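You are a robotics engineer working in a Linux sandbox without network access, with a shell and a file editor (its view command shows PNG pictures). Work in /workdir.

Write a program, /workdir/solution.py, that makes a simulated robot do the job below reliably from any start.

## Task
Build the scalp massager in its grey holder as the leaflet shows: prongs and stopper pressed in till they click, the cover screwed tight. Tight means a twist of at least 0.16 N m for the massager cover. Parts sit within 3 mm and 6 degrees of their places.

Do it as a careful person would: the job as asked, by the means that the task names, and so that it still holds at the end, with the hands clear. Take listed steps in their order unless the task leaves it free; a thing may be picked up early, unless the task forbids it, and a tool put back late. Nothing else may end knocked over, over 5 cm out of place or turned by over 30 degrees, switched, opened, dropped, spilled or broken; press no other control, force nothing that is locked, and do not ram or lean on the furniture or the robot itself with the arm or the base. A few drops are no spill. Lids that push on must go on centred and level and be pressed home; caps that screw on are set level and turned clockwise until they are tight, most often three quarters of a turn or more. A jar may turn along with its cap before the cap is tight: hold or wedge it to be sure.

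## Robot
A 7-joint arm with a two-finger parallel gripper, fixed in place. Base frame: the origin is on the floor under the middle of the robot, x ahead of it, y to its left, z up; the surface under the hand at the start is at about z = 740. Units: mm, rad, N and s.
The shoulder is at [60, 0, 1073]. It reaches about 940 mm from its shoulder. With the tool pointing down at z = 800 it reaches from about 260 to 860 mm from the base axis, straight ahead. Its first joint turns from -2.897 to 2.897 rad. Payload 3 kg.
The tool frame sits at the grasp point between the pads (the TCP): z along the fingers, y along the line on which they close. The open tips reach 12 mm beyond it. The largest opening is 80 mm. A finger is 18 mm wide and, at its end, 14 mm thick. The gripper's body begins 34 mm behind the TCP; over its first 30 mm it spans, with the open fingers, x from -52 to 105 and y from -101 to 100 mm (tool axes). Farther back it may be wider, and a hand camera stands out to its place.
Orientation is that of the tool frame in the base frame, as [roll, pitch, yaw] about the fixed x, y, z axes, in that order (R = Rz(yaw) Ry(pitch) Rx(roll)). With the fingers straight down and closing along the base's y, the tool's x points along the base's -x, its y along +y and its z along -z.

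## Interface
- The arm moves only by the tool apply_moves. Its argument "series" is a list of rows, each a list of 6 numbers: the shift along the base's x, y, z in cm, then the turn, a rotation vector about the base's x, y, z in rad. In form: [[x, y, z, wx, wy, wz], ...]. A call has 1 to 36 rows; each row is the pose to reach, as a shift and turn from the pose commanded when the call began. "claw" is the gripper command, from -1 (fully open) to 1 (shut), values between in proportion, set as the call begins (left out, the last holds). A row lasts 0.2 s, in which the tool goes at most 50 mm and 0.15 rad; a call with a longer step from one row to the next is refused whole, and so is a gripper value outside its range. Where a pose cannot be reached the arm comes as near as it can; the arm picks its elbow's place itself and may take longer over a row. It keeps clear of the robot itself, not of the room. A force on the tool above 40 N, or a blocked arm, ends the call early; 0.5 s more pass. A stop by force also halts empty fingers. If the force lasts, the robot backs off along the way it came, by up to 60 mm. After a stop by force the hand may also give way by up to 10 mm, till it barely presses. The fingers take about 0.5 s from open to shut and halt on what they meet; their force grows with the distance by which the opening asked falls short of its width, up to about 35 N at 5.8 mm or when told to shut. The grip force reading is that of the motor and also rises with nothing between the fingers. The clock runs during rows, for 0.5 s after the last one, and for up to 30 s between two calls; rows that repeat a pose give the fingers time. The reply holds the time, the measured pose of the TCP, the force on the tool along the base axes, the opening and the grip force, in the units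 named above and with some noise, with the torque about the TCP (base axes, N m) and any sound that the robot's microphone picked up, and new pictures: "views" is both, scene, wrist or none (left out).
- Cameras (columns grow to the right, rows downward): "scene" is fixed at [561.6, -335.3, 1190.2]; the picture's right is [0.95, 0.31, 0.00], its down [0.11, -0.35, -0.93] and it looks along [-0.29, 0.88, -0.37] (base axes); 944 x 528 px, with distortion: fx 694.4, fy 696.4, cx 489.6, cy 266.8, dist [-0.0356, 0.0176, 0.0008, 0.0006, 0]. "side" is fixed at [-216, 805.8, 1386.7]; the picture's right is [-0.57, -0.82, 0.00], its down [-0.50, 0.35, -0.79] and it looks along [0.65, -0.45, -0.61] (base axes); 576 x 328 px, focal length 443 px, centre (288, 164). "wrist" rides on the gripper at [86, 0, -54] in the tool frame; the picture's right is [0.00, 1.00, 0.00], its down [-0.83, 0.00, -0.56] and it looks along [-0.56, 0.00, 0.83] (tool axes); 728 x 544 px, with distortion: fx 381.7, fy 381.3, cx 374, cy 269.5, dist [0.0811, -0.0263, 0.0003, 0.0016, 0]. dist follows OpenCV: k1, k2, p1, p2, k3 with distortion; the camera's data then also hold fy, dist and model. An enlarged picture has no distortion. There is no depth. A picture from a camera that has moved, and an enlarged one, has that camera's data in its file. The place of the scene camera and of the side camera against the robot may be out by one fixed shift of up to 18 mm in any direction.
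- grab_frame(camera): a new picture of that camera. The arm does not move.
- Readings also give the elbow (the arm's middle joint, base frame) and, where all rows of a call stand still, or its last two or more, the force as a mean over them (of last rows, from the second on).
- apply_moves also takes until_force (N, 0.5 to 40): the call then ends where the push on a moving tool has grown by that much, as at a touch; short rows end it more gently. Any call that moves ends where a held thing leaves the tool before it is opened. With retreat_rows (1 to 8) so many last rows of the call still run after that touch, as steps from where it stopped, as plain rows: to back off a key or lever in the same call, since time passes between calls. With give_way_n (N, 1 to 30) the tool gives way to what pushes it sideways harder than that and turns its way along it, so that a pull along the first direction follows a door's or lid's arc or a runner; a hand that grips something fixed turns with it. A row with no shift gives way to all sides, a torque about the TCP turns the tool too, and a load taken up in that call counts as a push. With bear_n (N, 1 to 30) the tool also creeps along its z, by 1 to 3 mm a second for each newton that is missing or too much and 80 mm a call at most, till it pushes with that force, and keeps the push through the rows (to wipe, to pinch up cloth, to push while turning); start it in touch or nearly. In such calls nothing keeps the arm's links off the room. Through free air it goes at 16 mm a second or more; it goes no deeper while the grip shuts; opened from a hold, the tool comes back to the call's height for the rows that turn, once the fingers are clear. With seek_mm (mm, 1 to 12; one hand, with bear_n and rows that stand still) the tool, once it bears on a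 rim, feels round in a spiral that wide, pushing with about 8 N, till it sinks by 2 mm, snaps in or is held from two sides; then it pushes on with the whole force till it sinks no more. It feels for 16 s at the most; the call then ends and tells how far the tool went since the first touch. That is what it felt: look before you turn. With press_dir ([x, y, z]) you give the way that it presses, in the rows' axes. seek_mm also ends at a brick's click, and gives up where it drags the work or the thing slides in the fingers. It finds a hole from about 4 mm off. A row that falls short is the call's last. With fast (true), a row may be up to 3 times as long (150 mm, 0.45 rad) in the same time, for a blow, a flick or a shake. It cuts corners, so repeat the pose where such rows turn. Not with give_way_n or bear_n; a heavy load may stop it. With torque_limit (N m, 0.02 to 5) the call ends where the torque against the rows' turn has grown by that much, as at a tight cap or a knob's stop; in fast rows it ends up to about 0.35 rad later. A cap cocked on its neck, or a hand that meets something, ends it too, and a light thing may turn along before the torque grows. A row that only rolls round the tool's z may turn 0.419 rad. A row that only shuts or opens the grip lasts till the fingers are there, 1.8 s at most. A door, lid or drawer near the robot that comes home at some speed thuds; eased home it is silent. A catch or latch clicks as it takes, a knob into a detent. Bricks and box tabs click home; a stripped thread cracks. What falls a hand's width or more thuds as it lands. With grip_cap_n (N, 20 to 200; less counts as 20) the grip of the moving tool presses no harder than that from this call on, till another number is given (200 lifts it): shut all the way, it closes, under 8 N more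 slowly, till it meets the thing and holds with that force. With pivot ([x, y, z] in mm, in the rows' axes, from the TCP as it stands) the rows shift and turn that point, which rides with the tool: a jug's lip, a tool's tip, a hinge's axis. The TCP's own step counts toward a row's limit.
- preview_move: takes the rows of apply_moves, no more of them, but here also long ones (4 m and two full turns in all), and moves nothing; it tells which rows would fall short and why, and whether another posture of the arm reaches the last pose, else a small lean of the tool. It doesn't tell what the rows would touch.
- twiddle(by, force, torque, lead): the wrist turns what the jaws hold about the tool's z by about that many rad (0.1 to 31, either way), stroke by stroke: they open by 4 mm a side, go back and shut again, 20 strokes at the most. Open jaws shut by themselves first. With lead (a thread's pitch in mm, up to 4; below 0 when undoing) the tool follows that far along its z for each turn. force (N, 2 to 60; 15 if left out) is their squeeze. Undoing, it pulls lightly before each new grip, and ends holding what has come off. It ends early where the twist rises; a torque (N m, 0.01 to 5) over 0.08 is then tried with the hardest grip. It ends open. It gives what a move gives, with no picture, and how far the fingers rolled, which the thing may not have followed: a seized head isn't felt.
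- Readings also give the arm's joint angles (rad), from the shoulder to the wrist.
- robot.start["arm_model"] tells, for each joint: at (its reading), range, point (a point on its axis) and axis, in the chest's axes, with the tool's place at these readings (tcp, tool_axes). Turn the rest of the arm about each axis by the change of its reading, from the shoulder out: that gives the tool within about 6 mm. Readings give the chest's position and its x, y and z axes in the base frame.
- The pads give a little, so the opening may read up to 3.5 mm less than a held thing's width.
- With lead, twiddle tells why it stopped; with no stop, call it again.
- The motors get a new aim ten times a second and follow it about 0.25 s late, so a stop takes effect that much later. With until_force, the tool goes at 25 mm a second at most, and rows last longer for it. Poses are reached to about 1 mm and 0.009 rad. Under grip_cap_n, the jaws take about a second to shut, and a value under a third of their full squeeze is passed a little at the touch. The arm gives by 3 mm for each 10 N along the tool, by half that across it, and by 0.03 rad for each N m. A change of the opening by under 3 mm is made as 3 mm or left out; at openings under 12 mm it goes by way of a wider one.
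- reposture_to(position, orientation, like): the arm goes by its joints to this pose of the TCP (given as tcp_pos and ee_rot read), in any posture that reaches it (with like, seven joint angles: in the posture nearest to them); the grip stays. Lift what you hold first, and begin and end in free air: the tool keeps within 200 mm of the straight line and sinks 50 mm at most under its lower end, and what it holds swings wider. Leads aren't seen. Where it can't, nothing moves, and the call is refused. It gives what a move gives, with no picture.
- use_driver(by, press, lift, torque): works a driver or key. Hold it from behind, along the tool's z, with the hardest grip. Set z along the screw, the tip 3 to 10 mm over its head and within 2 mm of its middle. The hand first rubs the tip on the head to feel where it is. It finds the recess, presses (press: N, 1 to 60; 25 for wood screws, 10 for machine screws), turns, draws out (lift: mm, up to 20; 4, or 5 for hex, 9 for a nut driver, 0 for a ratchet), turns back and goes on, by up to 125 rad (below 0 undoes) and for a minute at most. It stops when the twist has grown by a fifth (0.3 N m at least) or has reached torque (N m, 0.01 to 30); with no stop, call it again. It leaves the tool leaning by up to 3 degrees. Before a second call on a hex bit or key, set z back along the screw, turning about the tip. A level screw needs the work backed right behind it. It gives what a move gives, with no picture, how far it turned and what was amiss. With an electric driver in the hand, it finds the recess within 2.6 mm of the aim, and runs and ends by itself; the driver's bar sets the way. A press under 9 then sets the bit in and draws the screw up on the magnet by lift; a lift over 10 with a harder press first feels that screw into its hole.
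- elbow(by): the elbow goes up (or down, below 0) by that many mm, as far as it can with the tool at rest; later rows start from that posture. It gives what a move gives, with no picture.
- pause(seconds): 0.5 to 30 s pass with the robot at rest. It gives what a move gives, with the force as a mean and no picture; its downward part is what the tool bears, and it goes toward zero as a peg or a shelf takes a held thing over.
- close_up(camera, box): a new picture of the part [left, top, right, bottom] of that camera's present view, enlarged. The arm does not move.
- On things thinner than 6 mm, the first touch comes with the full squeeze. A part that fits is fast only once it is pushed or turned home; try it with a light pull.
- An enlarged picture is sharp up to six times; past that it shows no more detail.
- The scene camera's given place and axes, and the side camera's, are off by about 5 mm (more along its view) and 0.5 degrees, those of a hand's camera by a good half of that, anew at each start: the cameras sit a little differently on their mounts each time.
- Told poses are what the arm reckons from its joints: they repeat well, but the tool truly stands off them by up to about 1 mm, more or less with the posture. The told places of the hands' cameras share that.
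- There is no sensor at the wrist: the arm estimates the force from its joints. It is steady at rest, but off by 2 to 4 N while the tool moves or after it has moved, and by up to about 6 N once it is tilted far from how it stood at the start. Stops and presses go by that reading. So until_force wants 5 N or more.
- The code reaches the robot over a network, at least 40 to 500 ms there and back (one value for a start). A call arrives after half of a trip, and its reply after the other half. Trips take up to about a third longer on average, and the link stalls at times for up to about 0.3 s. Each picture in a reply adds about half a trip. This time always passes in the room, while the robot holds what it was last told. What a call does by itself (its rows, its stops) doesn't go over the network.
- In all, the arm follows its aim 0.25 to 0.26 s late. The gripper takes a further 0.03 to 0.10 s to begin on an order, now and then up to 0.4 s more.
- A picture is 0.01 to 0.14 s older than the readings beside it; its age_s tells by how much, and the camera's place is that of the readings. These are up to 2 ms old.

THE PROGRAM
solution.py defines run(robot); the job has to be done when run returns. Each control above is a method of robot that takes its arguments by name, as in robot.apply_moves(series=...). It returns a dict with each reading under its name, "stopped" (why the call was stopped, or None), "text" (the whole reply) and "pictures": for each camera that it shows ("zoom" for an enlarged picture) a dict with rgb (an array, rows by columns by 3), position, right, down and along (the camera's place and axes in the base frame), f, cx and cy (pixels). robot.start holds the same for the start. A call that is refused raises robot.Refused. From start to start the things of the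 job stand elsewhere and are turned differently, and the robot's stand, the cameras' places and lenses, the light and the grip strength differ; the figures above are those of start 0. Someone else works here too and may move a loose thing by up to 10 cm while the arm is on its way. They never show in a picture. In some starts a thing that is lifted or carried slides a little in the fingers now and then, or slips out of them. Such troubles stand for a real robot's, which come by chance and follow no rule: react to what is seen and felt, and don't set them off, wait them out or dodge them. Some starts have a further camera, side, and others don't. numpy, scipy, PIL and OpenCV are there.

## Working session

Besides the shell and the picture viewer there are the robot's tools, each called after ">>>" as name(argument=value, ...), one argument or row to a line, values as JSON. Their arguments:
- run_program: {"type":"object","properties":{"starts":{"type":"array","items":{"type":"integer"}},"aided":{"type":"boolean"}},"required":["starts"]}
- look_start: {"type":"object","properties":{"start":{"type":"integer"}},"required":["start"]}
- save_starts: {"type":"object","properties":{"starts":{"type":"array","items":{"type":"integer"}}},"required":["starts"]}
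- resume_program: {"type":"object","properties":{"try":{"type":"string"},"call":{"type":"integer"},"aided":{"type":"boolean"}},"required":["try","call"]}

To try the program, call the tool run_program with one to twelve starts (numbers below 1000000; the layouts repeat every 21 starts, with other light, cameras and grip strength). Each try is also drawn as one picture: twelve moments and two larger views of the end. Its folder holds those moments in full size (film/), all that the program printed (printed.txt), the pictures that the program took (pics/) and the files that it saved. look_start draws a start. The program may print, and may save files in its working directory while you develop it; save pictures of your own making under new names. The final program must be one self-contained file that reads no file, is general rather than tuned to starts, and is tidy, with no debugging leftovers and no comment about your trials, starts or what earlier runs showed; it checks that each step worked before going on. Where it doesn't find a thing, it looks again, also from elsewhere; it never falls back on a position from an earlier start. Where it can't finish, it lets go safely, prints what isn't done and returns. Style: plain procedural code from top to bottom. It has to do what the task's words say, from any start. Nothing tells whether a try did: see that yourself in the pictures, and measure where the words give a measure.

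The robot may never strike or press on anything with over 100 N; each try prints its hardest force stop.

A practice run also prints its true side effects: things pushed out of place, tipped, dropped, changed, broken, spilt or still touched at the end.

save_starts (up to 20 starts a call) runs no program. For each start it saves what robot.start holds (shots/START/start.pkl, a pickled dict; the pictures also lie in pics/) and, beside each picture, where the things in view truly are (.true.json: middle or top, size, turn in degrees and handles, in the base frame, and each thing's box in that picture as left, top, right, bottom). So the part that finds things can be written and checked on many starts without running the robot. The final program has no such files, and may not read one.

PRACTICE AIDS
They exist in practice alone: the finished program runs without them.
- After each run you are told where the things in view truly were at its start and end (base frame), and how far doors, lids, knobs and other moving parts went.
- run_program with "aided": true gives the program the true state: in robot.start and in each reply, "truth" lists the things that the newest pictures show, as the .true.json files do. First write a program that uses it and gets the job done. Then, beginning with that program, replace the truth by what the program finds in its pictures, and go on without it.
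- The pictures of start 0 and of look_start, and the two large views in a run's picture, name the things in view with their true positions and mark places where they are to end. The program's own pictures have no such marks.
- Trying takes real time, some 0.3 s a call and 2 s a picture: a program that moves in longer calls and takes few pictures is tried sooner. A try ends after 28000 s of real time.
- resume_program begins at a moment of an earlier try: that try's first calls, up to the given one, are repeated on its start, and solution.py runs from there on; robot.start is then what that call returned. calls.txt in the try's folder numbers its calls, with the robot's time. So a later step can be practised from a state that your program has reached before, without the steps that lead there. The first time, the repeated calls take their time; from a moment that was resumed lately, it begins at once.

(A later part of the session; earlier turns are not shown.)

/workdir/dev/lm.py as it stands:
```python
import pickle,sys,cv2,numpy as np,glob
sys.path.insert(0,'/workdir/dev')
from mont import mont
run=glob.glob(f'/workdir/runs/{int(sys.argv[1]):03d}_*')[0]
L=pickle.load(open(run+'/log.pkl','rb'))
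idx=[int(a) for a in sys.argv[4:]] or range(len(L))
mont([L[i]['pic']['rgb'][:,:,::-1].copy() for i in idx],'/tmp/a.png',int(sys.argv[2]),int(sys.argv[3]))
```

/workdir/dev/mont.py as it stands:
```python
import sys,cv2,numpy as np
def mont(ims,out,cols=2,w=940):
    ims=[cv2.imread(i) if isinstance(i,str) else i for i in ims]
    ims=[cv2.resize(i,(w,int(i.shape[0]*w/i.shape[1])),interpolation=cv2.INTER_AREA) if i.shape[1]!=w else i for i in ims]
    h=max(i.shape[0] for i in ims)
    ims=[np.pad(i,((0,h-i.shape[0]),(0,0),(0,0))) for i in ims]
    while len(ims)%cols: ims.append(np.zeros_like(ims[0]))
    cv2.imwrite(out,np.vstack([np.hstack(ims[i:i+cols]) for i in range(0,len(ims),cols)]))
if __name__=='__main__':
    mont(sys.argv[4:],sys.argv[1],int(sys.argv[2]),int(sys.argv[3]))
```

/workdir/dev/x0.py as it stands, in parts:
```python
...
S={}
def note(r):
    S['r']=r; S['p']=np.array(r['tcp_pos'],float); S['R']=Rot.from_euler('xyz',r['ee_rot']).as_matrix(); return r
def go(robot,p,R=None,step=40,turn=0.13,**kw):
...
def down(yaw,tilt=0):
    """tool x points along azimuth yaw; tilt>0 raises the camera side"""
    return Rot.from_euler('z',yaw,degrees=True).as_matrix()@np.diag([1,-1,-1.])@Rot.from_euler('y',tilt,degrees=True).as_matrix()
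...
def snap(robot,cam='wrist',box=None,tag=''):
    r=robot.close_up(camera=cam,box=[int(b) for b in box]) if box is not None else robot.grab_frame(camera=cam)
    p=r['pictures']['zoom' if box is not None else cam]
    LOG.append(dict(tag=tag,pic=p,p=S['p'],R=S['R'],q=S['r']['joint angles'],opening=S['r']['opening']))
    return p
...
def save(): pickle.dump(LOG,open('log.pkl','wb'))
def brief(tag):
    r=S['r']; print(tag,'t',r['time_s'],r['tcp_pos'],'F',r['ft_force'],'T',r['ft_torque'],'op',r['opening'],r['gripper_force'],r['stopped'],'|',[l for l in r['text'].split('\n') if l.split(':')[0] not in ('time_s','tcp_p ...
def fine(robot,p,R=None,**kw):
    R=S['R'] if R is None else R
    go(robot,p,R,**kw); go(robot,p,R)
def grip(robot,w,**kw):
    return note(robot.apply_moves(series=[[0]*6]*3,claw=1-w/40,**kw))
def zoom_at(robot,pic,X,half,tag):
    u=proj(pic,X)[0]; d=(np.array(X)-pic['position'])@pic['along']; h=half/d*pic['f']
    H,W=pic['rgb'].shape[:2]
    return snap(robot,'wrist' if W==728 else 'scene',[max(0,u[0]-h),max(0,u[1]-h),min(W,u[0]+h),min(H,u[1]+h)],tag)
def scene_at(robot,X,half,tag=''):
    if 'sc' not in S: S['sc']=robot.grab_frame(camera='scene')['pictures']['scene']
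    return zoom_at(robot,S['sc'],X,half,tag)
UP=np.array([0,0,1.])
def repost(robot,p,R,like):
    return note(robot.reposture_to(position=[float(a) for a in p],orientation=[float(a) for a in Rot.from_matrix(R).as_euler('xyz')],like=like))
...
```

>>> resume_program(
  try="006_start7",
  call=42,
  aided=true,
)

```text
start 7: the program ran to its end; ended at 79 s after 29 calls; force stops 0; side effects: none; picture: runs/007_start7/film.png
truly, at the start (base frame, mm): prong plate middle [126.0, 473.0, 747.0], turned 17.0 degrees; oil tank middle [253.0, 584.0, 776.0], turned -177.0 degrees; roller prong middle [395.0, 618.0, 746.0], turned 11.0 degrees; roller prong middle [487.0, 477.0, 746.0], turned 18.0 degrees; roller prong middle [325.0, 628.0, 746.0], turned -20.0 degrees; roller prong middle [554.0, 318.0, 746.0], turned -55.0 degrees; roller prong middle [561.0, 454.0, 746.0], turned 3.0 degrees; massager cover middle [538.0, 582.0, 774.0], turned -117.0 degrees; filler stopper middle [525.0, 365.0, 783.0], turned 180.0 degrees; address label middle [-25.0, 463.0, 815.0], turned 0.0 degrees; label feeder middle [-25.0, 506.0, 777.0], turned 0.0 degrees; massager leaflet middle [348.0, 768.0, 873.0], turned 2.0 degrees; prong block middle [440.0, 365.0, 760.0], turned 0.0 degrees; balm tin middle [-45.0, 355.0, 750.0], turned 0.0 degrees; pink mailer right inner wall middle [-137.0, 439.0, 741.0], turned to 0.0 degrees (shut 90.0, open 0.0)
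truly, at the end (base frame, mm): prong plate middle [380.0, 511.0, 791.0], turned 0.0 degrees; oil tank middle [253.0, 584.0, 776.0], turned -177.0 degrees; roller prong middle [395.0, 618.0, 746.0], turned 11.0 degrees; roller prong middle [487.0, 477.0, 746.0], turned 18.0 degrees; roller prong middle [325.0, 628.0, 746.0], turned -20.0 degrees; roller prong middle [554.0, 318.0, 746.0], turned -55.0 degrees; roller prong middle [380.0, 511.0, 781.0], turned -134.0 degrees; massager cover middle [538.0, 582.0, 774.0], turned -117.0 degrees; filler stopper middle [525.0, 365.0, 783.0], turned 180.0 degrees; prong block middle [440.0, 365.0, 760.0], turned 0.0 degrees; massager leaflet middle [348.0, 768.0, 873.0], turned 2.0 degrees; address label middle [-25.0, 463.0, 815.0], turned 0.0 degrees; label feeder middle [-25.0, 506.0, 777.0], turned 0.0 degrees
truly, parts that move: pink mailer right inner wall turns from 90 (shut) to 0 (open) degrees: 0 at the start, 0 to 0 on the way, 0 at the end; pink mailer right wall top turns from 90 (shut) to 0 (open) degrees: 0 at the start, 0 to 0 on the way, 0 at the end
[-1.28464776e-04 -2.05586617e-04 -9.99742437e-01]
[0.958, 0.354, 0.059, 2.436, 0.033, -0.4, -0.044]
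above t 57.6 [375.2, 503.1, 847.1] F [-0.5, 0.4, -2.9] T [-0.11, 0.13, -0.06] op 12.6 31.8 None | []
in t 61.3 [376.6, 504.4, 829.4] F [1.6, -0.1, -3.8] T [0.1, 0.27, 0.23] op 12.6 31.9 None | ['out of reach, approached as far as the arm can: row 4 (row 4: joint 6 at its end (1 is at the shoulder); short by 3.0 mm and 0.017 rad)']
open t 62.7 [376.6, 504.4, 829.5] F [1.6, 0.0, -3.7] T [0.09, 0.28, 0.22] op 19.6 0.1 None | ['mean force: [1.62, -0.01, -3.69]']
press t 67.6 [379.3, 510.0, 822.8] F [1.3, -1.4, -1.5] T [0.19, 0.28, 0.02] op 0.0 25.3 None | []
press t 69.0 [379.4, 510.2, 820.2] F [-0.9, 0.0, -2.1] T [-0.01, -0.02, 0.14] op 0.0 24.8 None | ['mean force: [-0.8, 0.03, -2.05]']
press t 70.4 [379.3, 510.1, 819.0] F [-0.7, 0.6, -2.2] T [-0.15, 0.01, 0.18] op 0.0 24.9 None | ['mean force: [-0.66, 0.58, -2.22]']
press t 71.8 [379.4, 509.9, 817.5] F [-0.6, 0.6, 0.1] T [-0.13, 0.21, 0.16] op 0.0 24.9 None | ['mean force: [-0.67, 0.37, 0.01]', 'heard: snap']
press t 73.2 [379.4, 509.9, 817.5] F [-1.2, -0.4, 3.2] T [-0.16, 0.21, 0.17] op 0.0 24.4 None | ['mean force: [-1.22, -0.44, 3.14]']
press t 74.7 [379.6, 510.3, 817.4] F [-2.0, -1.6, 6.9] T [-0.06, 0.2, 0.05] op 0.0 25.2 None | ['mean force: [-1.98, -1.53, 6.82]']
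press t 76.0 [379.9, 511.1, 817.4] F [-2.9, -2.8, 11.0] T [-0.16, 0.15, 0.0] op 0.0 24.7 None | ['mean force: [-2.85, -2.93, 10.97]']
press t 77.5 [379.8, 511.1, 817.4] F [-2.7, -3.1, 14.6] T [-0.16, 0.15, 0.0] op 0.0 25.3 None | ['mean force: [-2.66, -3.17, 14.55]']
```

```bash
cd /workdir; python3 dev/lm.py 7 3 560 0 1 3 4 5 7
```

```text
(no output)
```

View /tmp/a.png

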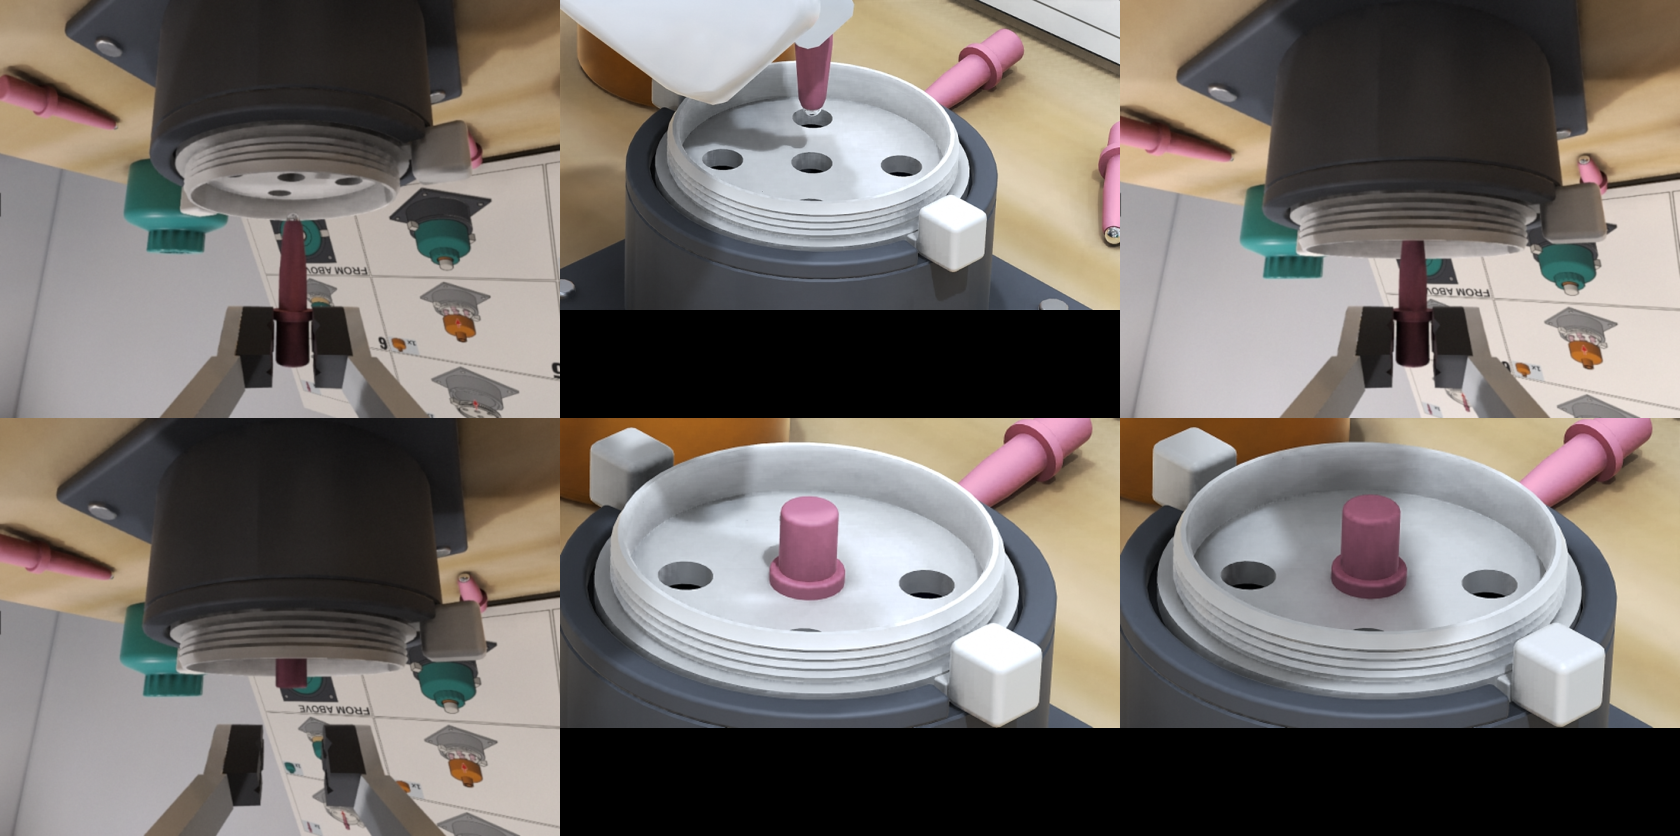

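```bash
cd /workdir
tail -2 runs/007_start7/calls.txt; cat dev/x0.py > solution.py; cat >> solution.py <<'EOF'
def run(robot):
    note(robot.start)
    H=np.array([379.8,510.5,788]); R=down(238)
    T=np.array([252.9,584.7,803]); R=down(250)
    go(robot,S['p']+UP*30,R,claw=0); fine(robot,T+UP*40,R); go(robot,T,R,step=5,until_force=6); grip(robot,0); brief('tank')
    go(robot,T+UP*90,R); brief('lift'); snap(robot)
    R=down(238); fine(robot,H+UP*(63+25),R); snap(robot); scene_at(robot,H+UP*30,60)
    go(robot,H+UP*58,R,step=2,until_force=6); brief('down'); scene_at(robot,H+UP*30,60)
    grip(robot,40); go(robot,H+UP*130,R); snap(robot)
    T=np.array([537.1,582.1,804]); R=down(230)
    fine(robot,T+UP*110,R,claw=1-62/40);go(robot,T+UP*30,R); go(robot,T,R,step=5,until_force=6); grip(robot,0); brief('cover')
    go(robot,T+UP*140,R); brief('lift'); snap(robot)
    fine(robot,H+UP*(64+85),R); snap(robot); scene_at(robot,H+UP*60,70)
    go(robot,H+UP*(64+20),R,step=3,until_force=6); brief('down')
    go(robot,H+UP*(64-2),R,step=2,until_force=6); brief('down'); scene_at(robot,H+UP*30,60)
    save()
    for k in range(3):
        r=note(robot.twiddle(by=3.0,force=30,torque=0.25,lead=2.0)); brief('twiddle'); scene_at(robot,H+UP*30,60)
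    save()
EOF
```

```text
70 78.6 s close_up
71 78.7 s grab_frame
```

>>> resume_program(
  try="007_start7",
  call=71,
  aided=true,
)

```text
start 7: the program ran to its end; ended at 171 s after 37 calls; force stops 2, the hardest at 47 N; side effects: none; picture: runs/008_start7/film.png
truly, at the start (base frame, mm): prong plate middle [126.0, 473.0, 747.0], turned 17.0 degrees; oil tank middle [253.0, 584.0, 776.0], turned -177.0 degrees; roller prong middle [395.0, 618.0, 746.0], turned 11.0 degrees; roller prong middle [487.0, 477.0, 746.0], turned 18.0 degrees; roller prong middle [325.0, 628.0, 746.0], turned -20.0 degrees; roller prong middle [554.0, 318.0, 746.0], turned -55.0 degrees; roller prong middle [561.0, 454.0, 746.0], turned 3.0 degrees; massager cover middle [538.0, 582.0, 774.0], turned -117.0 degrees; filler stopper middle [525.0, 365.0, 783.0], turned 180.0 degrees; address label middle [-25.0, 463.0, 815.0], turned 0.0 degrees; label feeder middle [-25.0, 506.0, 777.0], turned 0.0 degrees; massager leaflet middle [348.0, 768.0, 873.0], turned 2.0 degrees; prong block middle [440.0, 365.0, 760.0], turned 0.0 degrees; balm tin middle [-45.0, 355.0, 750.0], turned 0.0 degrees; pink mailer right inner wall middle [-137.0, 439.0, 741.0], turned to 0.0 degrees (shut 90.0, open 0.0)
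truly, at the end (base frame, mm): prong plate middle [379.0, 509.0, 791.0], turned -1.0 degrees; oil tank middle [380.0, 509.0, 825.0], turned 172.0 degrees; roller prong middle [395.0, 618.0, 746.0], turned 11.0 degrees; roller prong middle [487.0, 477.0, 746.0], turned 18.0 degrees; roller prong middle [325.0, 628.0, 746.0], turned -20.0 degrees; roller prong middle [554.0, 318.0, 746.0], turned -55.0 degrees; roller prong middle [161.0, 421.0, 746.0], turned 109.0 degrees; massager cover middle [379.0, 509.0, 825.0], turned 88.0 degrees; filler stopper middle [525.0, 365.0, 783.0], turned 180.0 degrees; prong block middle [440.0, 365.0, 760.0], turned 0.0 degrees; massager leaflet middle [348.0, 768.0, 873.0], turned 2.0 degrees; address label middle [-25.0, 463.0, 815.0], turned 0.0 degrees; label feeder middle [-25.0, 506.0, 777.0], turned 0.0 degrees
truly, parts that move: pink mailer right inner wall turns from 90 (shut) to 0 (open) degrees: 0 at the start, 0 to 0 on the way, 0 at the end; pink mailer right wall top turns from 90 (shut) to 0 (open) degrees: 0 at the start, 0 to 0 on the way, 0 at the end; pink mailer right outer wall turns from 90 (shut) to 0 (open) degrees: -0 at the start, -0 to -0 on the way, -0 at the end; pink mailer right front ear turns from 90 (shut) to 0 (open) degrees: -0 at the start, -0 to -0 on the way, -0 at the end
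 21.8 32.4 None | ['mean force: [-0.41, -0.34, -2.73]', 'stops so far: 2, the hardest at 47 N']
lift t 87.2 [252.3, 584.0, 892.7] F [1.1, -0.6, -3.3] T [0.03, 0.19, -0.1] op 21.8 32.3 None | ['stops so far: 2, the hardest at 47 N']
STOP stopped in row 11: the force on the tool changed by as much as was asked; the commanded pose now lies on the row's line, as far along as the tool got
down t 92.9 [379.6, 510.3, 859.9] F [2.2, -0.2, -1.3] T [0.02, 0.35, 0.03] op 21.8 31.4 stopped in row 11: the force on the tool changed by as much as was asked; the commanded pose now lies on the row's line, as far along as the tool got | ['stops so far: 2, the hardest at 47 N', "stopped in row 11: the force on the tool changed by as much as was asked; the commanded pose now lies on the row's line, as far along as the tool got"]
cover t 102.5 [537.3, 582.4, 804.7] F [1.0, -2.1, -0.3] T [0.38, 0.28, -0.11] op 42.2 32.2 None | ['mean force: [0.96, -2.09, -0.31]', 'stops so far: 2, the hardest at 47 N']
lift t 103.9 [536.8, 582.3, 943.8] F [0.1, -0.6, -2.7] T [-0.07, 0.08, -0.11] op 42.2 31.8 None | ['stops so far: 2, the hardest at 47 N']
down t 112.0 [379.5, 509.9, 871.5] F [0.6, -2.1, -1.9] T [0.07, 0.11, 0.05] op 42.2 32.5 None | ['stops so far: 2, the hardest at 47 N']
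STOP stopped in row 9: the force on the tool changed by as much as was asked; the commanded pose now lies on the row's line, as far along as the tool got
down t 114.4 [380.0, 510.2, 859.8] F [1.5, -1.1, -0.1] T [0.08, 0.25, 0.0] op 42.2 31.6 stopped in row 9: the force on the tool changed by as much as was asked; the commanded pose now lies on the row's line, as far along as the tool got | ['stops so far: 2, the hardest at 47 N', "stopped in row 9: the force on the tool changed by as much as was asked; the commanded pose now lies on the row's line, as far along as the tool got"]
twiddle t 131.3 [379.4, 509.8, 858.6] F [0.7, -0.7, -2.6] T [-0.03, 0.22, -0.01] op 64.0 0.0 None | ['mean force: [1.09, -0.85, -2.56]', 'stops so far: 2, the hardest at 47 N', 'fingers rolled: 3.002', 'strokes: 3']
twiddle t 147.4 [380.0, 508.6, 857.6] F [1.1, -1.2, -2.4] T [0.25, 0.3, 0.0] op 64.0 0.0 None | ['mean force: [1.29, -0.83, -1.74]', 'stops so far: 2, the hardest at 47 N', 'fingers rolled: 3.002', 'strokes: 2']
twiddle t 170.5 [380.2, 508.0, 856.4] F [0.9, -0.7, -2.4] T [-0.06, 0.15, 0.1] op 64.0 0.1 None | ['mean force: [0.88, -0.62, -2.36]', 'stops so far: 2, the hardest at 47 N', 'fingers rolled: 3.002', 'strokes: 3']
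```

```bash
cd /workdir; head -c 1500 runs/008_start7/printed.txt; sed -n '68,82p' runs/008_start7/calls.txt | tr '\n' ';'
```

```text
tank t 86.0 [253.2, 584.9, 803.6] F [-0.5, -0.1, -2.8] T [0.05, 0.09, 0.19] op 21.8 32.4 None | ['mean force: [-0.41, -0.34, -2.73]', 'stops so far: 2, the hardest at 47 N']
lift t 87.2 [252.3, 584.0, 892.7] F [1.1, -0.6, -3.3] T [0.03, 0.19, -0.1] op 21.8 32.3 None | ['stops so far: 2, the hardest at 47 N']
STOP stopped in row 11: the force on the tool changed by as much as was asked; the commanded pose now lies on the row's line, as far along as the tool got
down t 92.9 [379.6, 510.3, 859.9] F [2.2, -0.2, -1.3] T [0.02, 0.35, 0.03] op 21.8 31.4 stopped in row 11: the force on the tool changed by as much as was asked; the commanded pose now lies on the row's line, as far along as the tool got | ['stops so far: 2, the hardest at 47 N', "stopped in row 11: the force on the tool changed by as much as was asked; the commanded pose now lies on the row's line, as far along as the tool got"]
cover t 102.5 [537.3, 582.4, 804.7] F [1.0, -2.1, -0.3] T [0.38, 0.28, -0.11] op 42.2 32.2 None | ['mean force: [0.96, -2.09, -0.31]', 'stops so far: 2, the hardest at 47 N']
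lift t 103.9 [536.8, 582.3, 943.8] F [0.1, -0.6, -2.7] T [-0.07, 0.08, -0.11] op 42.2 31.8 None | ['stops so far: 2, the hardest at 47 N']
down t 112.0 [379.5, 509.9, 871.5] F [0.6, -2.1, -1.9] T [0.07, 0.11, 0.05] op 42.2 32.5 None | ['stops so far: 2, the hardest at 47 N']
STOP stopped in row 9: the force on the tool changed by as much as was asked; the commanded pose now lies on the row's line, as far along as the tool 68 73.9 s apply_moves;69 74.9 s apply_moves;70 75.0 s close_up;71 75.2 s grab_frame;72 79.7 s apply_moves;73 81.6 s apply_moves;74 82.4 s apply_moves;75 84.6 s apply_moves;76 86.0 s apply_moves;77 87.2 s apply_moves;78 87.4 s grab_frame;79 88.8 s apply_moves;80 89.6 s apply_moves;81 89.7 s grab_frame;82 89.9 s grab_frame;
```

View /workdir/runs/008_start7/film.png

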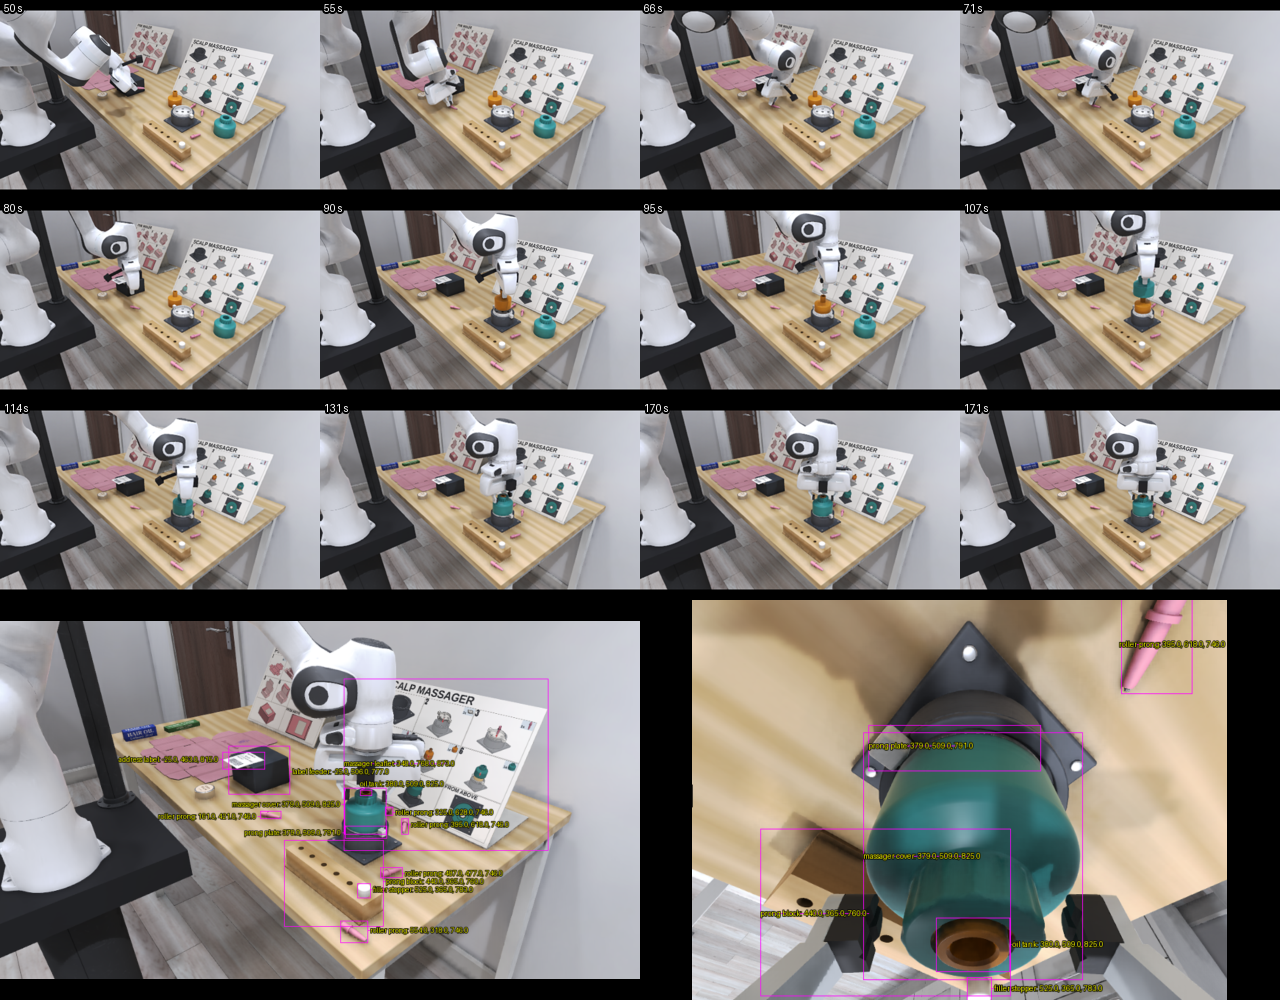

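```bash
cd /workdir; sed -n '42,45p' runs/008_start7/calls.txt | tr '\n' ';'; sed -n '42,45p' runs/007_start7/calls.txt| tr '\n' ';'; sed -i 's/if l.split(.:.)\[0\] not in (/if not l.startswith("stop") and l.split(":")[0] not in ("mean force",/; s/r\[.stopped.\],.|./bool(r["stopped"]),"|"/; s/if r\[.stopped.\]: print(.STOP.,r\[.stopped.\])/if r["stopped"]: print("STOP",r["stopped"][:60])/' dev/x0.py; cat dev/x0.py > solution.py; cat >> solution.py <<'EOF'
def run(robot):
    note(robot.start)
    H=np.array([379.7,510.2,788])
    a=np.array([-10.78,0,.49]); d=np.array([.682,0,.731])
    R=down(238,-43); tip=a+d*49.3
    repost(robot,H+UP*130,R,[1.0,0.2,0,2.4,0,0,0])
    T=H-R@tip
    fine(robot,T+UP*5,R); go(robot,T-UP*8,R,step=2,until_force=5); grip(robot,20); go(robot,T+UP*50,R)
    R=down(238); fine(robot,H+UP*(16.5+12+12),R,claw=1); go(robot,H+UP*(16.5+12+4),R)
    go(robot,H+UP*(16.5+12-12),R,step=1,until_force=12); brief('press')
    go(robot,H+UP*100,R,claw=0); w=snap(robot); zoom_at(robot,w,H,45,'')
    T=np.array([252.9,584.7,803]); R=down(250)
    fine(robot,T+UP*40,R); go(robot,T,R,step=5,until_force=6); grip(robot,0); brief('tank')
    go(robot,T+UP*90,R); snap(robot)
    H=np.array([379.8,511,788])
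    R=down(238); fine(robot,H+UP*(63+25),R); snap(robot)
    go(robot,H+UP*58,R,step=2,until_force=6); brief('down'); scene_at(robot,H+UP*30,60)
    note(robot.apply_moves(series=[[0]*6]*5,bear_n=8,seek_mm=3)); brief('seek')
    grip(robot,40); go(robot,H+UP*130,R); snap(robot)
    T=np.array([537.1,582.1,804]); R=down(230)
    fine(robot,T+UP*110,R,claw=1-62/40);go(robot,T+UP*30,R); go(robot,T,R,step=5,until_force=6); grip(robot,0); brief('cover')
    go(robot,T+UP*140,R); snap(robot)
    fine(robot,H+UP*(64+85),R); snap(robot)
    go(robot,H+UP*(64+20),R,step=3,until_force=6)
    go(robot,H+UP*(64-2),R,step=2,until_force=6); brief('down'); scene_at(robot,H+UP*30,60)
    for k in range(5):
        r=note(robot.twiddle(by=6.3,force=30,torque=0.25,lead=3.0)); brief('twiddle')
        if r['fingers rolled']<6: break
    scene_at(robot,H+UP*30,60); print(r['text'],r.keys())
    go(robot,H+UP*140,S['R']); R=down(230)
    T=np.array([524.4,365.1,796.]); repost(robot,T+UP*120,R,[.7,.3,0,2,0,1,0]);fine(robot,T+UP*30,R,claw=0); go(robot,T,R,step=5,until_force=6); grip(robot,0); brief('stopper')
    go(robot,T+UP*120,R); brief('lift'); snap(robot); scene_at(robot,T+UP*110,25)
    H=np.array([379.5,510.3,861]); fine(robot,H+UP*50,R); snap(robot); fine(robot,H+UP*28,R); snap(robot)
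    go(robot,H+UP*10,R,step=1,until_force=8); brief('in'); scene_at(robot,H,25)
    grip(robot,36); go(robot,H+UP*45,R); grip(robot,0); scene_at(robot,H,25)
    go(robot,H+UP*15,R,step=1,until_force=12); brief('press')
    go(robot,H+UP*80,R); scene_at(robot,H,25); snap(robot)
    save()
EOF
```

```text
42 49.9 s close_up;43 52.5 s reposture_to;44 53.5 s apply_moves;45 54.3 s apply_moves;42 49.9 s close_up;43 55.7 s reposture_to;44 56.8 s apply_moves;45 57.6 s apply_moves;
```

>>> resume_program(
  try="006_start7",
  call=42,
  aided=true,
)

```text
start 7: the program ran to its end; ended at 244 s after 71 calls; force stops 0; side effects: none; picture: runs/009_start7/film.png
truly, at the start (base frame, mm): prong plate middle [126.0, 473.0, 747.0], turned 17.0 degrees; oil tank middle [253.0, 584.0, 776.0], turned -177.0 degrees; roller prong middle [395.0, 618.0, 746.0], turned 11.0 degrees; roller prong middle [487.0, 477.0, 746.0], turned 18.0 degrees; roller prong middle [325.0, 628.0, 746.0], turned -20.0 degrees; roller prong middle [554.0, 318.0, 746.0], turned -55.0 degrees; roller prong middle [561.0, 454.0, 746.0], turned 3.0 degrees; massager cover middle [538.0, 582.0, 774.0], turned -117.0 degrees; filler stopper middle [525.0, 365.0, 783.0], turned 180.0 degrees; address label middle [-25.0, 463.0, 815.0], turned 0.0 degrees; label feeder middle [-25.0, 506.0, 777.0], turned 0.0 degrees; massager leaflet middle [348.0, 768.0, 873.0], turned 2.0 degrees; prong block middle [440.0, 365.0, 760.0], turned 0.0 degrees; balm tin middle [-45.0, 355.0, 750.0], turned 0.0 degrees; pink mailer right inner wall middle [-137.0, 439.0, 741.0], turned to 0.0 degrees (shut 90.0, open 0.0)
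truly, at the end (base frame, mm): prong plate middle [379.0, 510.0, 791.0], turned 0.0 degrees; oil tank middle [379.0, 510.0, 825.0], turned 173.0 degrees; roller prong middle [395.0, 618.0, 746.0], turned 11.0 degrees; roller prong middle [487.0, 477.0, 746.0], turned 18.0 degrees; roller prong middle [325.0, 628.0, 746.0], turned -20.0 degrees; roller prong middle [554.0, 318.0, 746.0], turned -55.0 degrees; massager cover middle [379.0, 510.0, 823.0], turned 124.0 degrees; filler stopper middle [379.0, 510.0, 865.0], turned -180.0 degrees; prong block middle [440.0, 365.0, 760.0], turned 0.0 degrees; massager leaflet middle [348.0, 768.0, 873.0], turned 2.0 degrees; address label middle [-25.0, 463.0, 815.0], turned 0.0 degrees; label feeder middle [-25.0, 506.0, 777.0], turned 0.0 degrees
truly, parts that move: pink mailer right inner wall turns from 90 (shut) to 0 (open) degrees: 0 at the start, 0 to 0 on the way, 0 at the end; pink mailer right wall top turns from 90 (shut) to 0 (open) degrees: 0 at the start, 0 to 0 on the way, 0 at the end
n the tool changed by as much a
press t 66.7 [380.0, 509.9, 817.5] F [0.0, -1.1, -0.9] T [0.15, 0.09, -0.13] op 0.0 24.7 True | ['heard: snap']
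tank t 74.0 [253.6, 584.6, 803.2] F [1.5, -0.9, -2.0] T [0.05, 0.47, 0.02] op 21.8 31.6 False | []
STOP stopped in row 16: the force on the tool changed by as much 
down t 81.5 [381.0, 511.4, 852.1] F [0.3, -2.3, -2.0] T [0.12, 0.26, -0.07] op 21.8 32.0 True | []
seek t 98.9 [379.6, 508.2, 851.3] F [2.6, 2.6, 3.8] T [-0.08, 0.25, 0.09] op 21.8 31.8 False | ['the tool went since the first touch: [-1.3, -3.0, -0.7]']
cover t 109.0 [536.9, 581.3, 804.0] F [2.4, -2.4, -1.7] T [0.18, 0.32, 0.02] op 42.2 32.2 False | []
STOP stopped in row 3: the force on the tool changed by as much a
down t 119.6 [380.9, 511.5, 874.9] F [1.6, -2.9, -1.9] T [0.22, 0.27, 0.05] op 42.2 32.4 True | []
twiddle t 161.8 [378.5, 510.0, 872.0] F [1.5, -2.9, -1.4] T [0.25, 0.24, 0.16] op 64.8 0.1 False | ['fingers rolled: 6.301', 'strokes: 5']
twiddle t 191.2 [378.7, 510.2, 868.7] F [1.0, -2.0, -0.7] T [0.06, 0.3, 0.01] op 63.6 0.0 False | ['fingers rolled: 6.301', 'strokes: 4']
twiddle t 214.0 [378.7, 510.3, 868.2] F [1.0, -1.4, -2.6] T [0.21, 0.19, -0.11] op 63.6 0.0 True | ['fingers rolled: 1.1', 'strokes: 3']
time_s: 214.0
tcp_pos: [378.7, 510.3, 868.2]
ee_rot: [-3.131, -0.005, -1.257]
ft_force: [1.0, -1.4, -2.6]
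mean force: [0.94, -1.55, -2.59]
ft_torque: [0.21, 0.19, -0.11]
opening: 63.6
gripper_force: 0.0
joint angles: [0.771, 0.452, 0.248, 2.028, -0.188, 0.677, -0.742]
elbow: [197.1, 160.9, 1322.1]
chest position: [-0.1, 0.1, 1073.0]
chest axes: [[1.0, 0.0, 0.0], [0.0, 1.0, 0.0], [0.0, 0.0, 1.0]]
fingers rolled: 1.1
strokes: 3
stopped: the twist at the wrist rose to the torque asked for dict_keys(['stopped', 'text', 'time_s', 'tcp_pos', 'ee_rot', 'ft_force', 'mean force', 'ft_torque', 'opening', 'gripper_force', 'joint angles', 'elbow', 'chest position', 'chest axes', 'fingers rolled', 'strokes', 'truth', 'pictures'])
stopper t 222.3 [524.8, 364.3, 796.3] F [1.3, -0.2, -2.3] T [-0.02, 0.3, 0.07] op 19.2 31.9 False | []
lift t 223.5 [523.7, 364.6, 916.0] F [1.3, -1.0, -2.9] T [0.14, 0.21, -0.03] op 19.2 31.7 False | []
STOP stopped in row 18: the force on the tool changed by as much 
in t 232.5 [379.5, 510.2, 878.7] F [2.0, 0.1, -1.1] T [-0.17, 0.33, 0.06] op 19.2 32.4 True | []
STOP stopped in row 25: the force on the tool changed by as much 
press t 242.5 [379.2, 511.1, 888.8] F [0.4, -1.7, 0.4] T [0.12, 0.49, 0.2] op 0.0 23.8 True | []
```

```bash
cd /workdir; python3 dev/lm.py 9 4 440 1 2 3 5 7 9 10 11 12 13 16 17; cat dev/x0.py > solution.py; cat >> solution.py <<'EOF'
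def run(robot):
    note(robot.start); brief('start')
    H=np.array([379.2,510.2,876]); fine(robot,H+UP*15)
    for k in range(9):
        note(robot.apply_moves(series=[[0,0,-.1,0,0,0],[0,0,-.2,0,0,0]]+[[0,0,-.2,0,0,0]]*2)); brief('press')
    go(robot,H+UP*60)
EOF
wc -l runs/009_start7/calls.txt
```

```text
113 runs/009_start7/calls.txt
```

View /tmp/a.png

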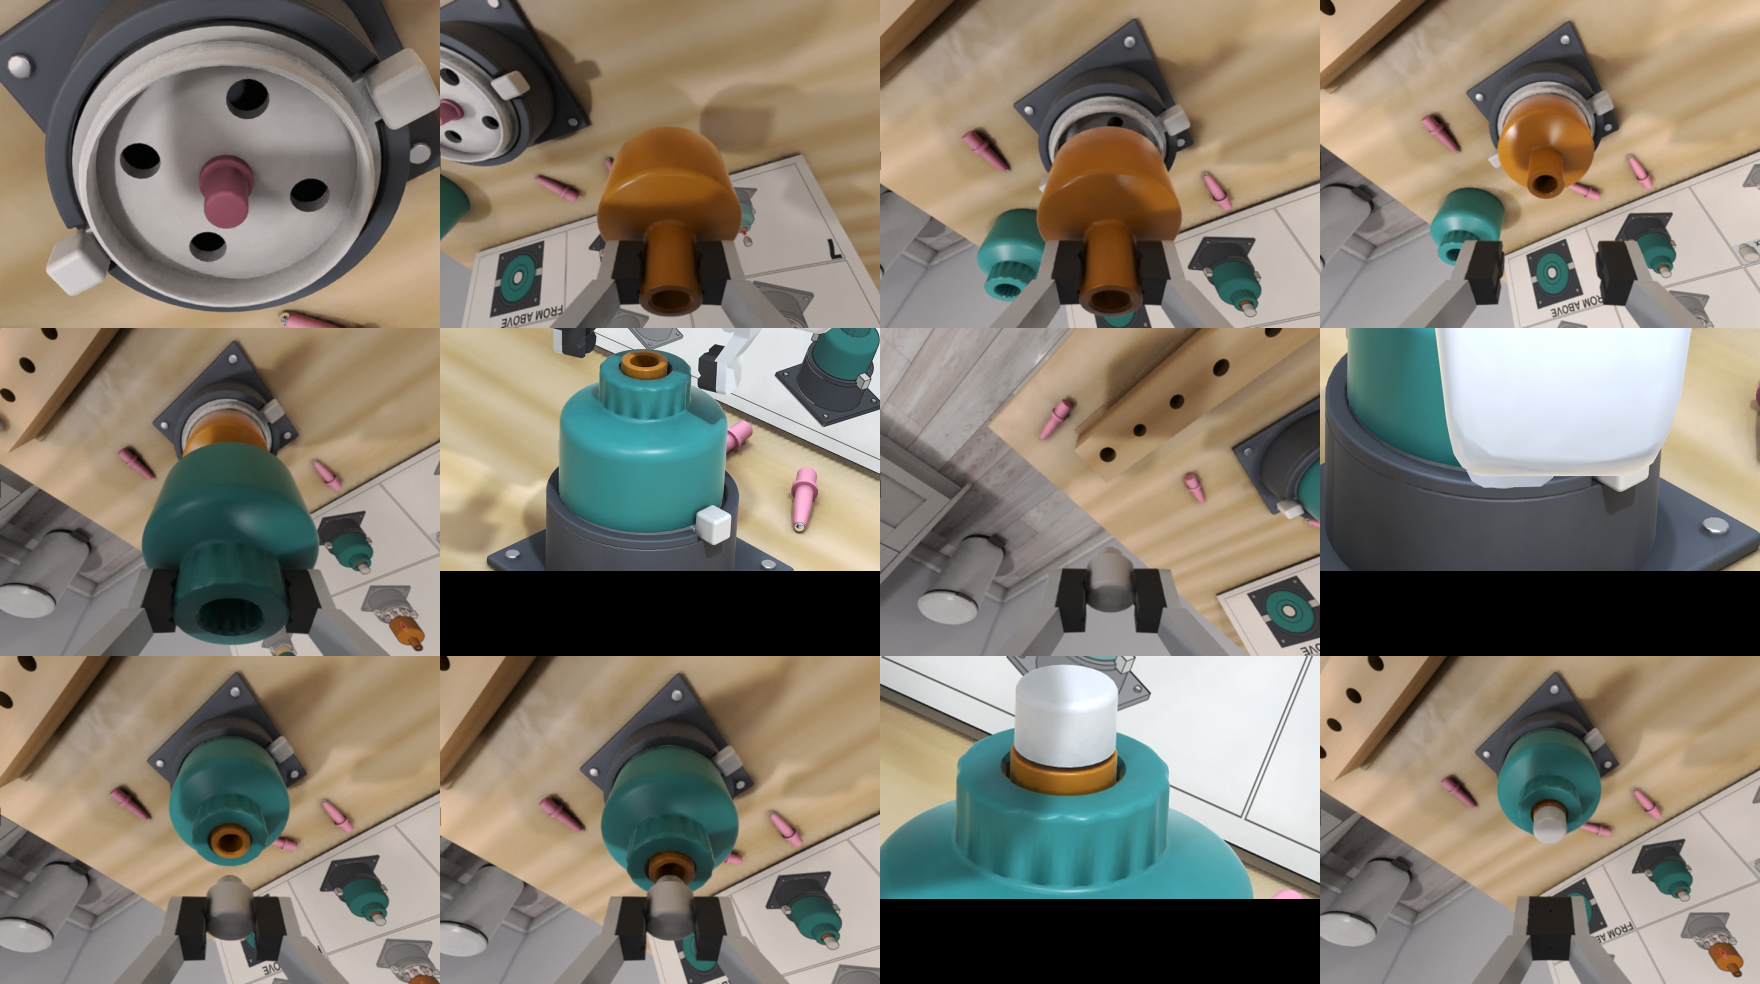

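>>> resume_program(
  try="009_start7",
  call=113,
  aided=true,
)

```text
start 7: the program ran to its end; ended at 171 s after 12 calls; force stops 0; side effects: ap stopper on the floor; picture: runs/010_start7/film.png
truly, at the start (base frame, mm): prong plate middle [126.0, 473.0, 747.0], turned 17.0 degrees; oil tank middle [253.0, 584.0, 776.0], turned -177.0 degrees; roller prong middle [395.0, 618.0, 746.0], turned 11.0 degrees; roller prong middle [487.0, 477.0, 746.0], turned 18.0 degrees; roller prong middle [325.0, 628.0, 746.0], turned -20.0 degrees; roller prong middle [554.0, 318.0, 746.0], turned -55.0 degrees; roller prong middle [561.0, 454.0, 746.0], turned 3.0 degrees; massager cover middle [538.0, 582.0, 774.0], turned -117.0 degrees; filler stopper middle [525.0, 365.0, 783.0], turned 180.0 degrees; address label middle [-25.0, 463.0, 815.0], turned 0.0 degrees; label feeder middle [-25.0, 506.0, 777.0], turned 0.0 degrees; massager leaflet middle [348.0, 768.0, 873.0], turned 2.0 degrees; prong block middle [440.0, 365.0, 760.0], turned 0.0 degrees; balm tin middle [-45.0, 355.0, 750.0], turned 0.0 degrees; pink mailer right inner wall middle [-137.0, 439.0, 741.0], turned to 0.0 degrees (shut 90.0, open 0.0)
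truly, at the end (base frame, mm): prong plate middle [381.0, 511.0, 791.0], turned 1.0 degrees; oil tank middle [379.0, 510.0, 825.0], turned -177.0 degrees; roller prong middle [395.0, 618.0, 746.0], turned 11.0 degrees; roller prong middle [487.0, 477.0, 746.0], turned 18.0 degrees; roller prong middle [325.0, 628.0, 746.0], turned -20.0 degrees; roller prong middle [554.0, 318.0, 746.0], turned -55.0 degrees; massager cover middle [538.0, 582.0, 774.0], turned -117.0 degrees; prong block middle [439.0, 365.0, 760.0], turned 0.0 degrees; massager leaflet middle [348.0, 768.0, 873.0], turned 2.0 degrees; address label middle [-25.0, 463.0, 815.0], turned 0.0 degrees; label feeder middle [-25.0, 506.0, 777.0], turned 0.0 degrees
truly, parts that move: pink mailer right inner wall turns from 90 (shut) to 0 (open) degrees: 0 at the start, 0 to 0 on the way, 0 at the end; pink mailer right wall top turns from 90 (shut) to 0 (open) degrees: 0 at the start, 0 to 0 on the way, 0 at the end
start t 155.2 [379.4, 510.1, 936.0] F [2.8, -0.7, -2.3] T [-0.07, 0.45, 0.05] op 0.0 22.5 False | ['taken']
press t 158.5 [378.7, 510.4, 889.4] F [0.8, -1.9, -1.1] T [0.14, 0.17, 0.0] op 0.0 23.3 False | []
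press t 159.9 [378.9, 510.3, 886.8] F [2.0, -1.1, -2.0] T [0.14, 0.23, 0.11] op 0.0 22.5 False | []
press t 161.3 [378.6, 510.6, 884.7] F [1.9, -1.0, -1.3] T [0.31, 0.18, 0.05] op 0.0 21.7 False | []
press t 162.7 [378.9, 510.5, 882.7] F [1.4, -1.0, -1.8] T [0.2, 0.19, 0.05] op 0.0 22.8 False | []
press t 164.1 [378.8, 510.6, 881.3] F [1.0, -1.1, -1.9] T [0.25, 0.15, 0.16] op 0.0 22.7 False | []
press t 165.5 [378.8, 510.5, 879.1] F [1.3, -2.1, -2.0] T [0.28, 0.25, 0.2] op 0.0 22.7 False | []
press t 166.9 [379.0, 510.6, 877.1] F [1.3, -1.7, -1.4] T [0.16, 0.26, 0.23] op 0.0 22.7 False | []
press t 168.3 [379.1, 510.6, 875.0] F [0.3, -1.1, -1.6] T [0.01, 0.14, 0.29] op 0.0 22.5 False | []
press t 169.7 [379.1, 511.0, 873.4] F [-0.5, -1.4, -0.1] T [0.2, -0.09, 0.16] op 0.0 22.6 False | []
```

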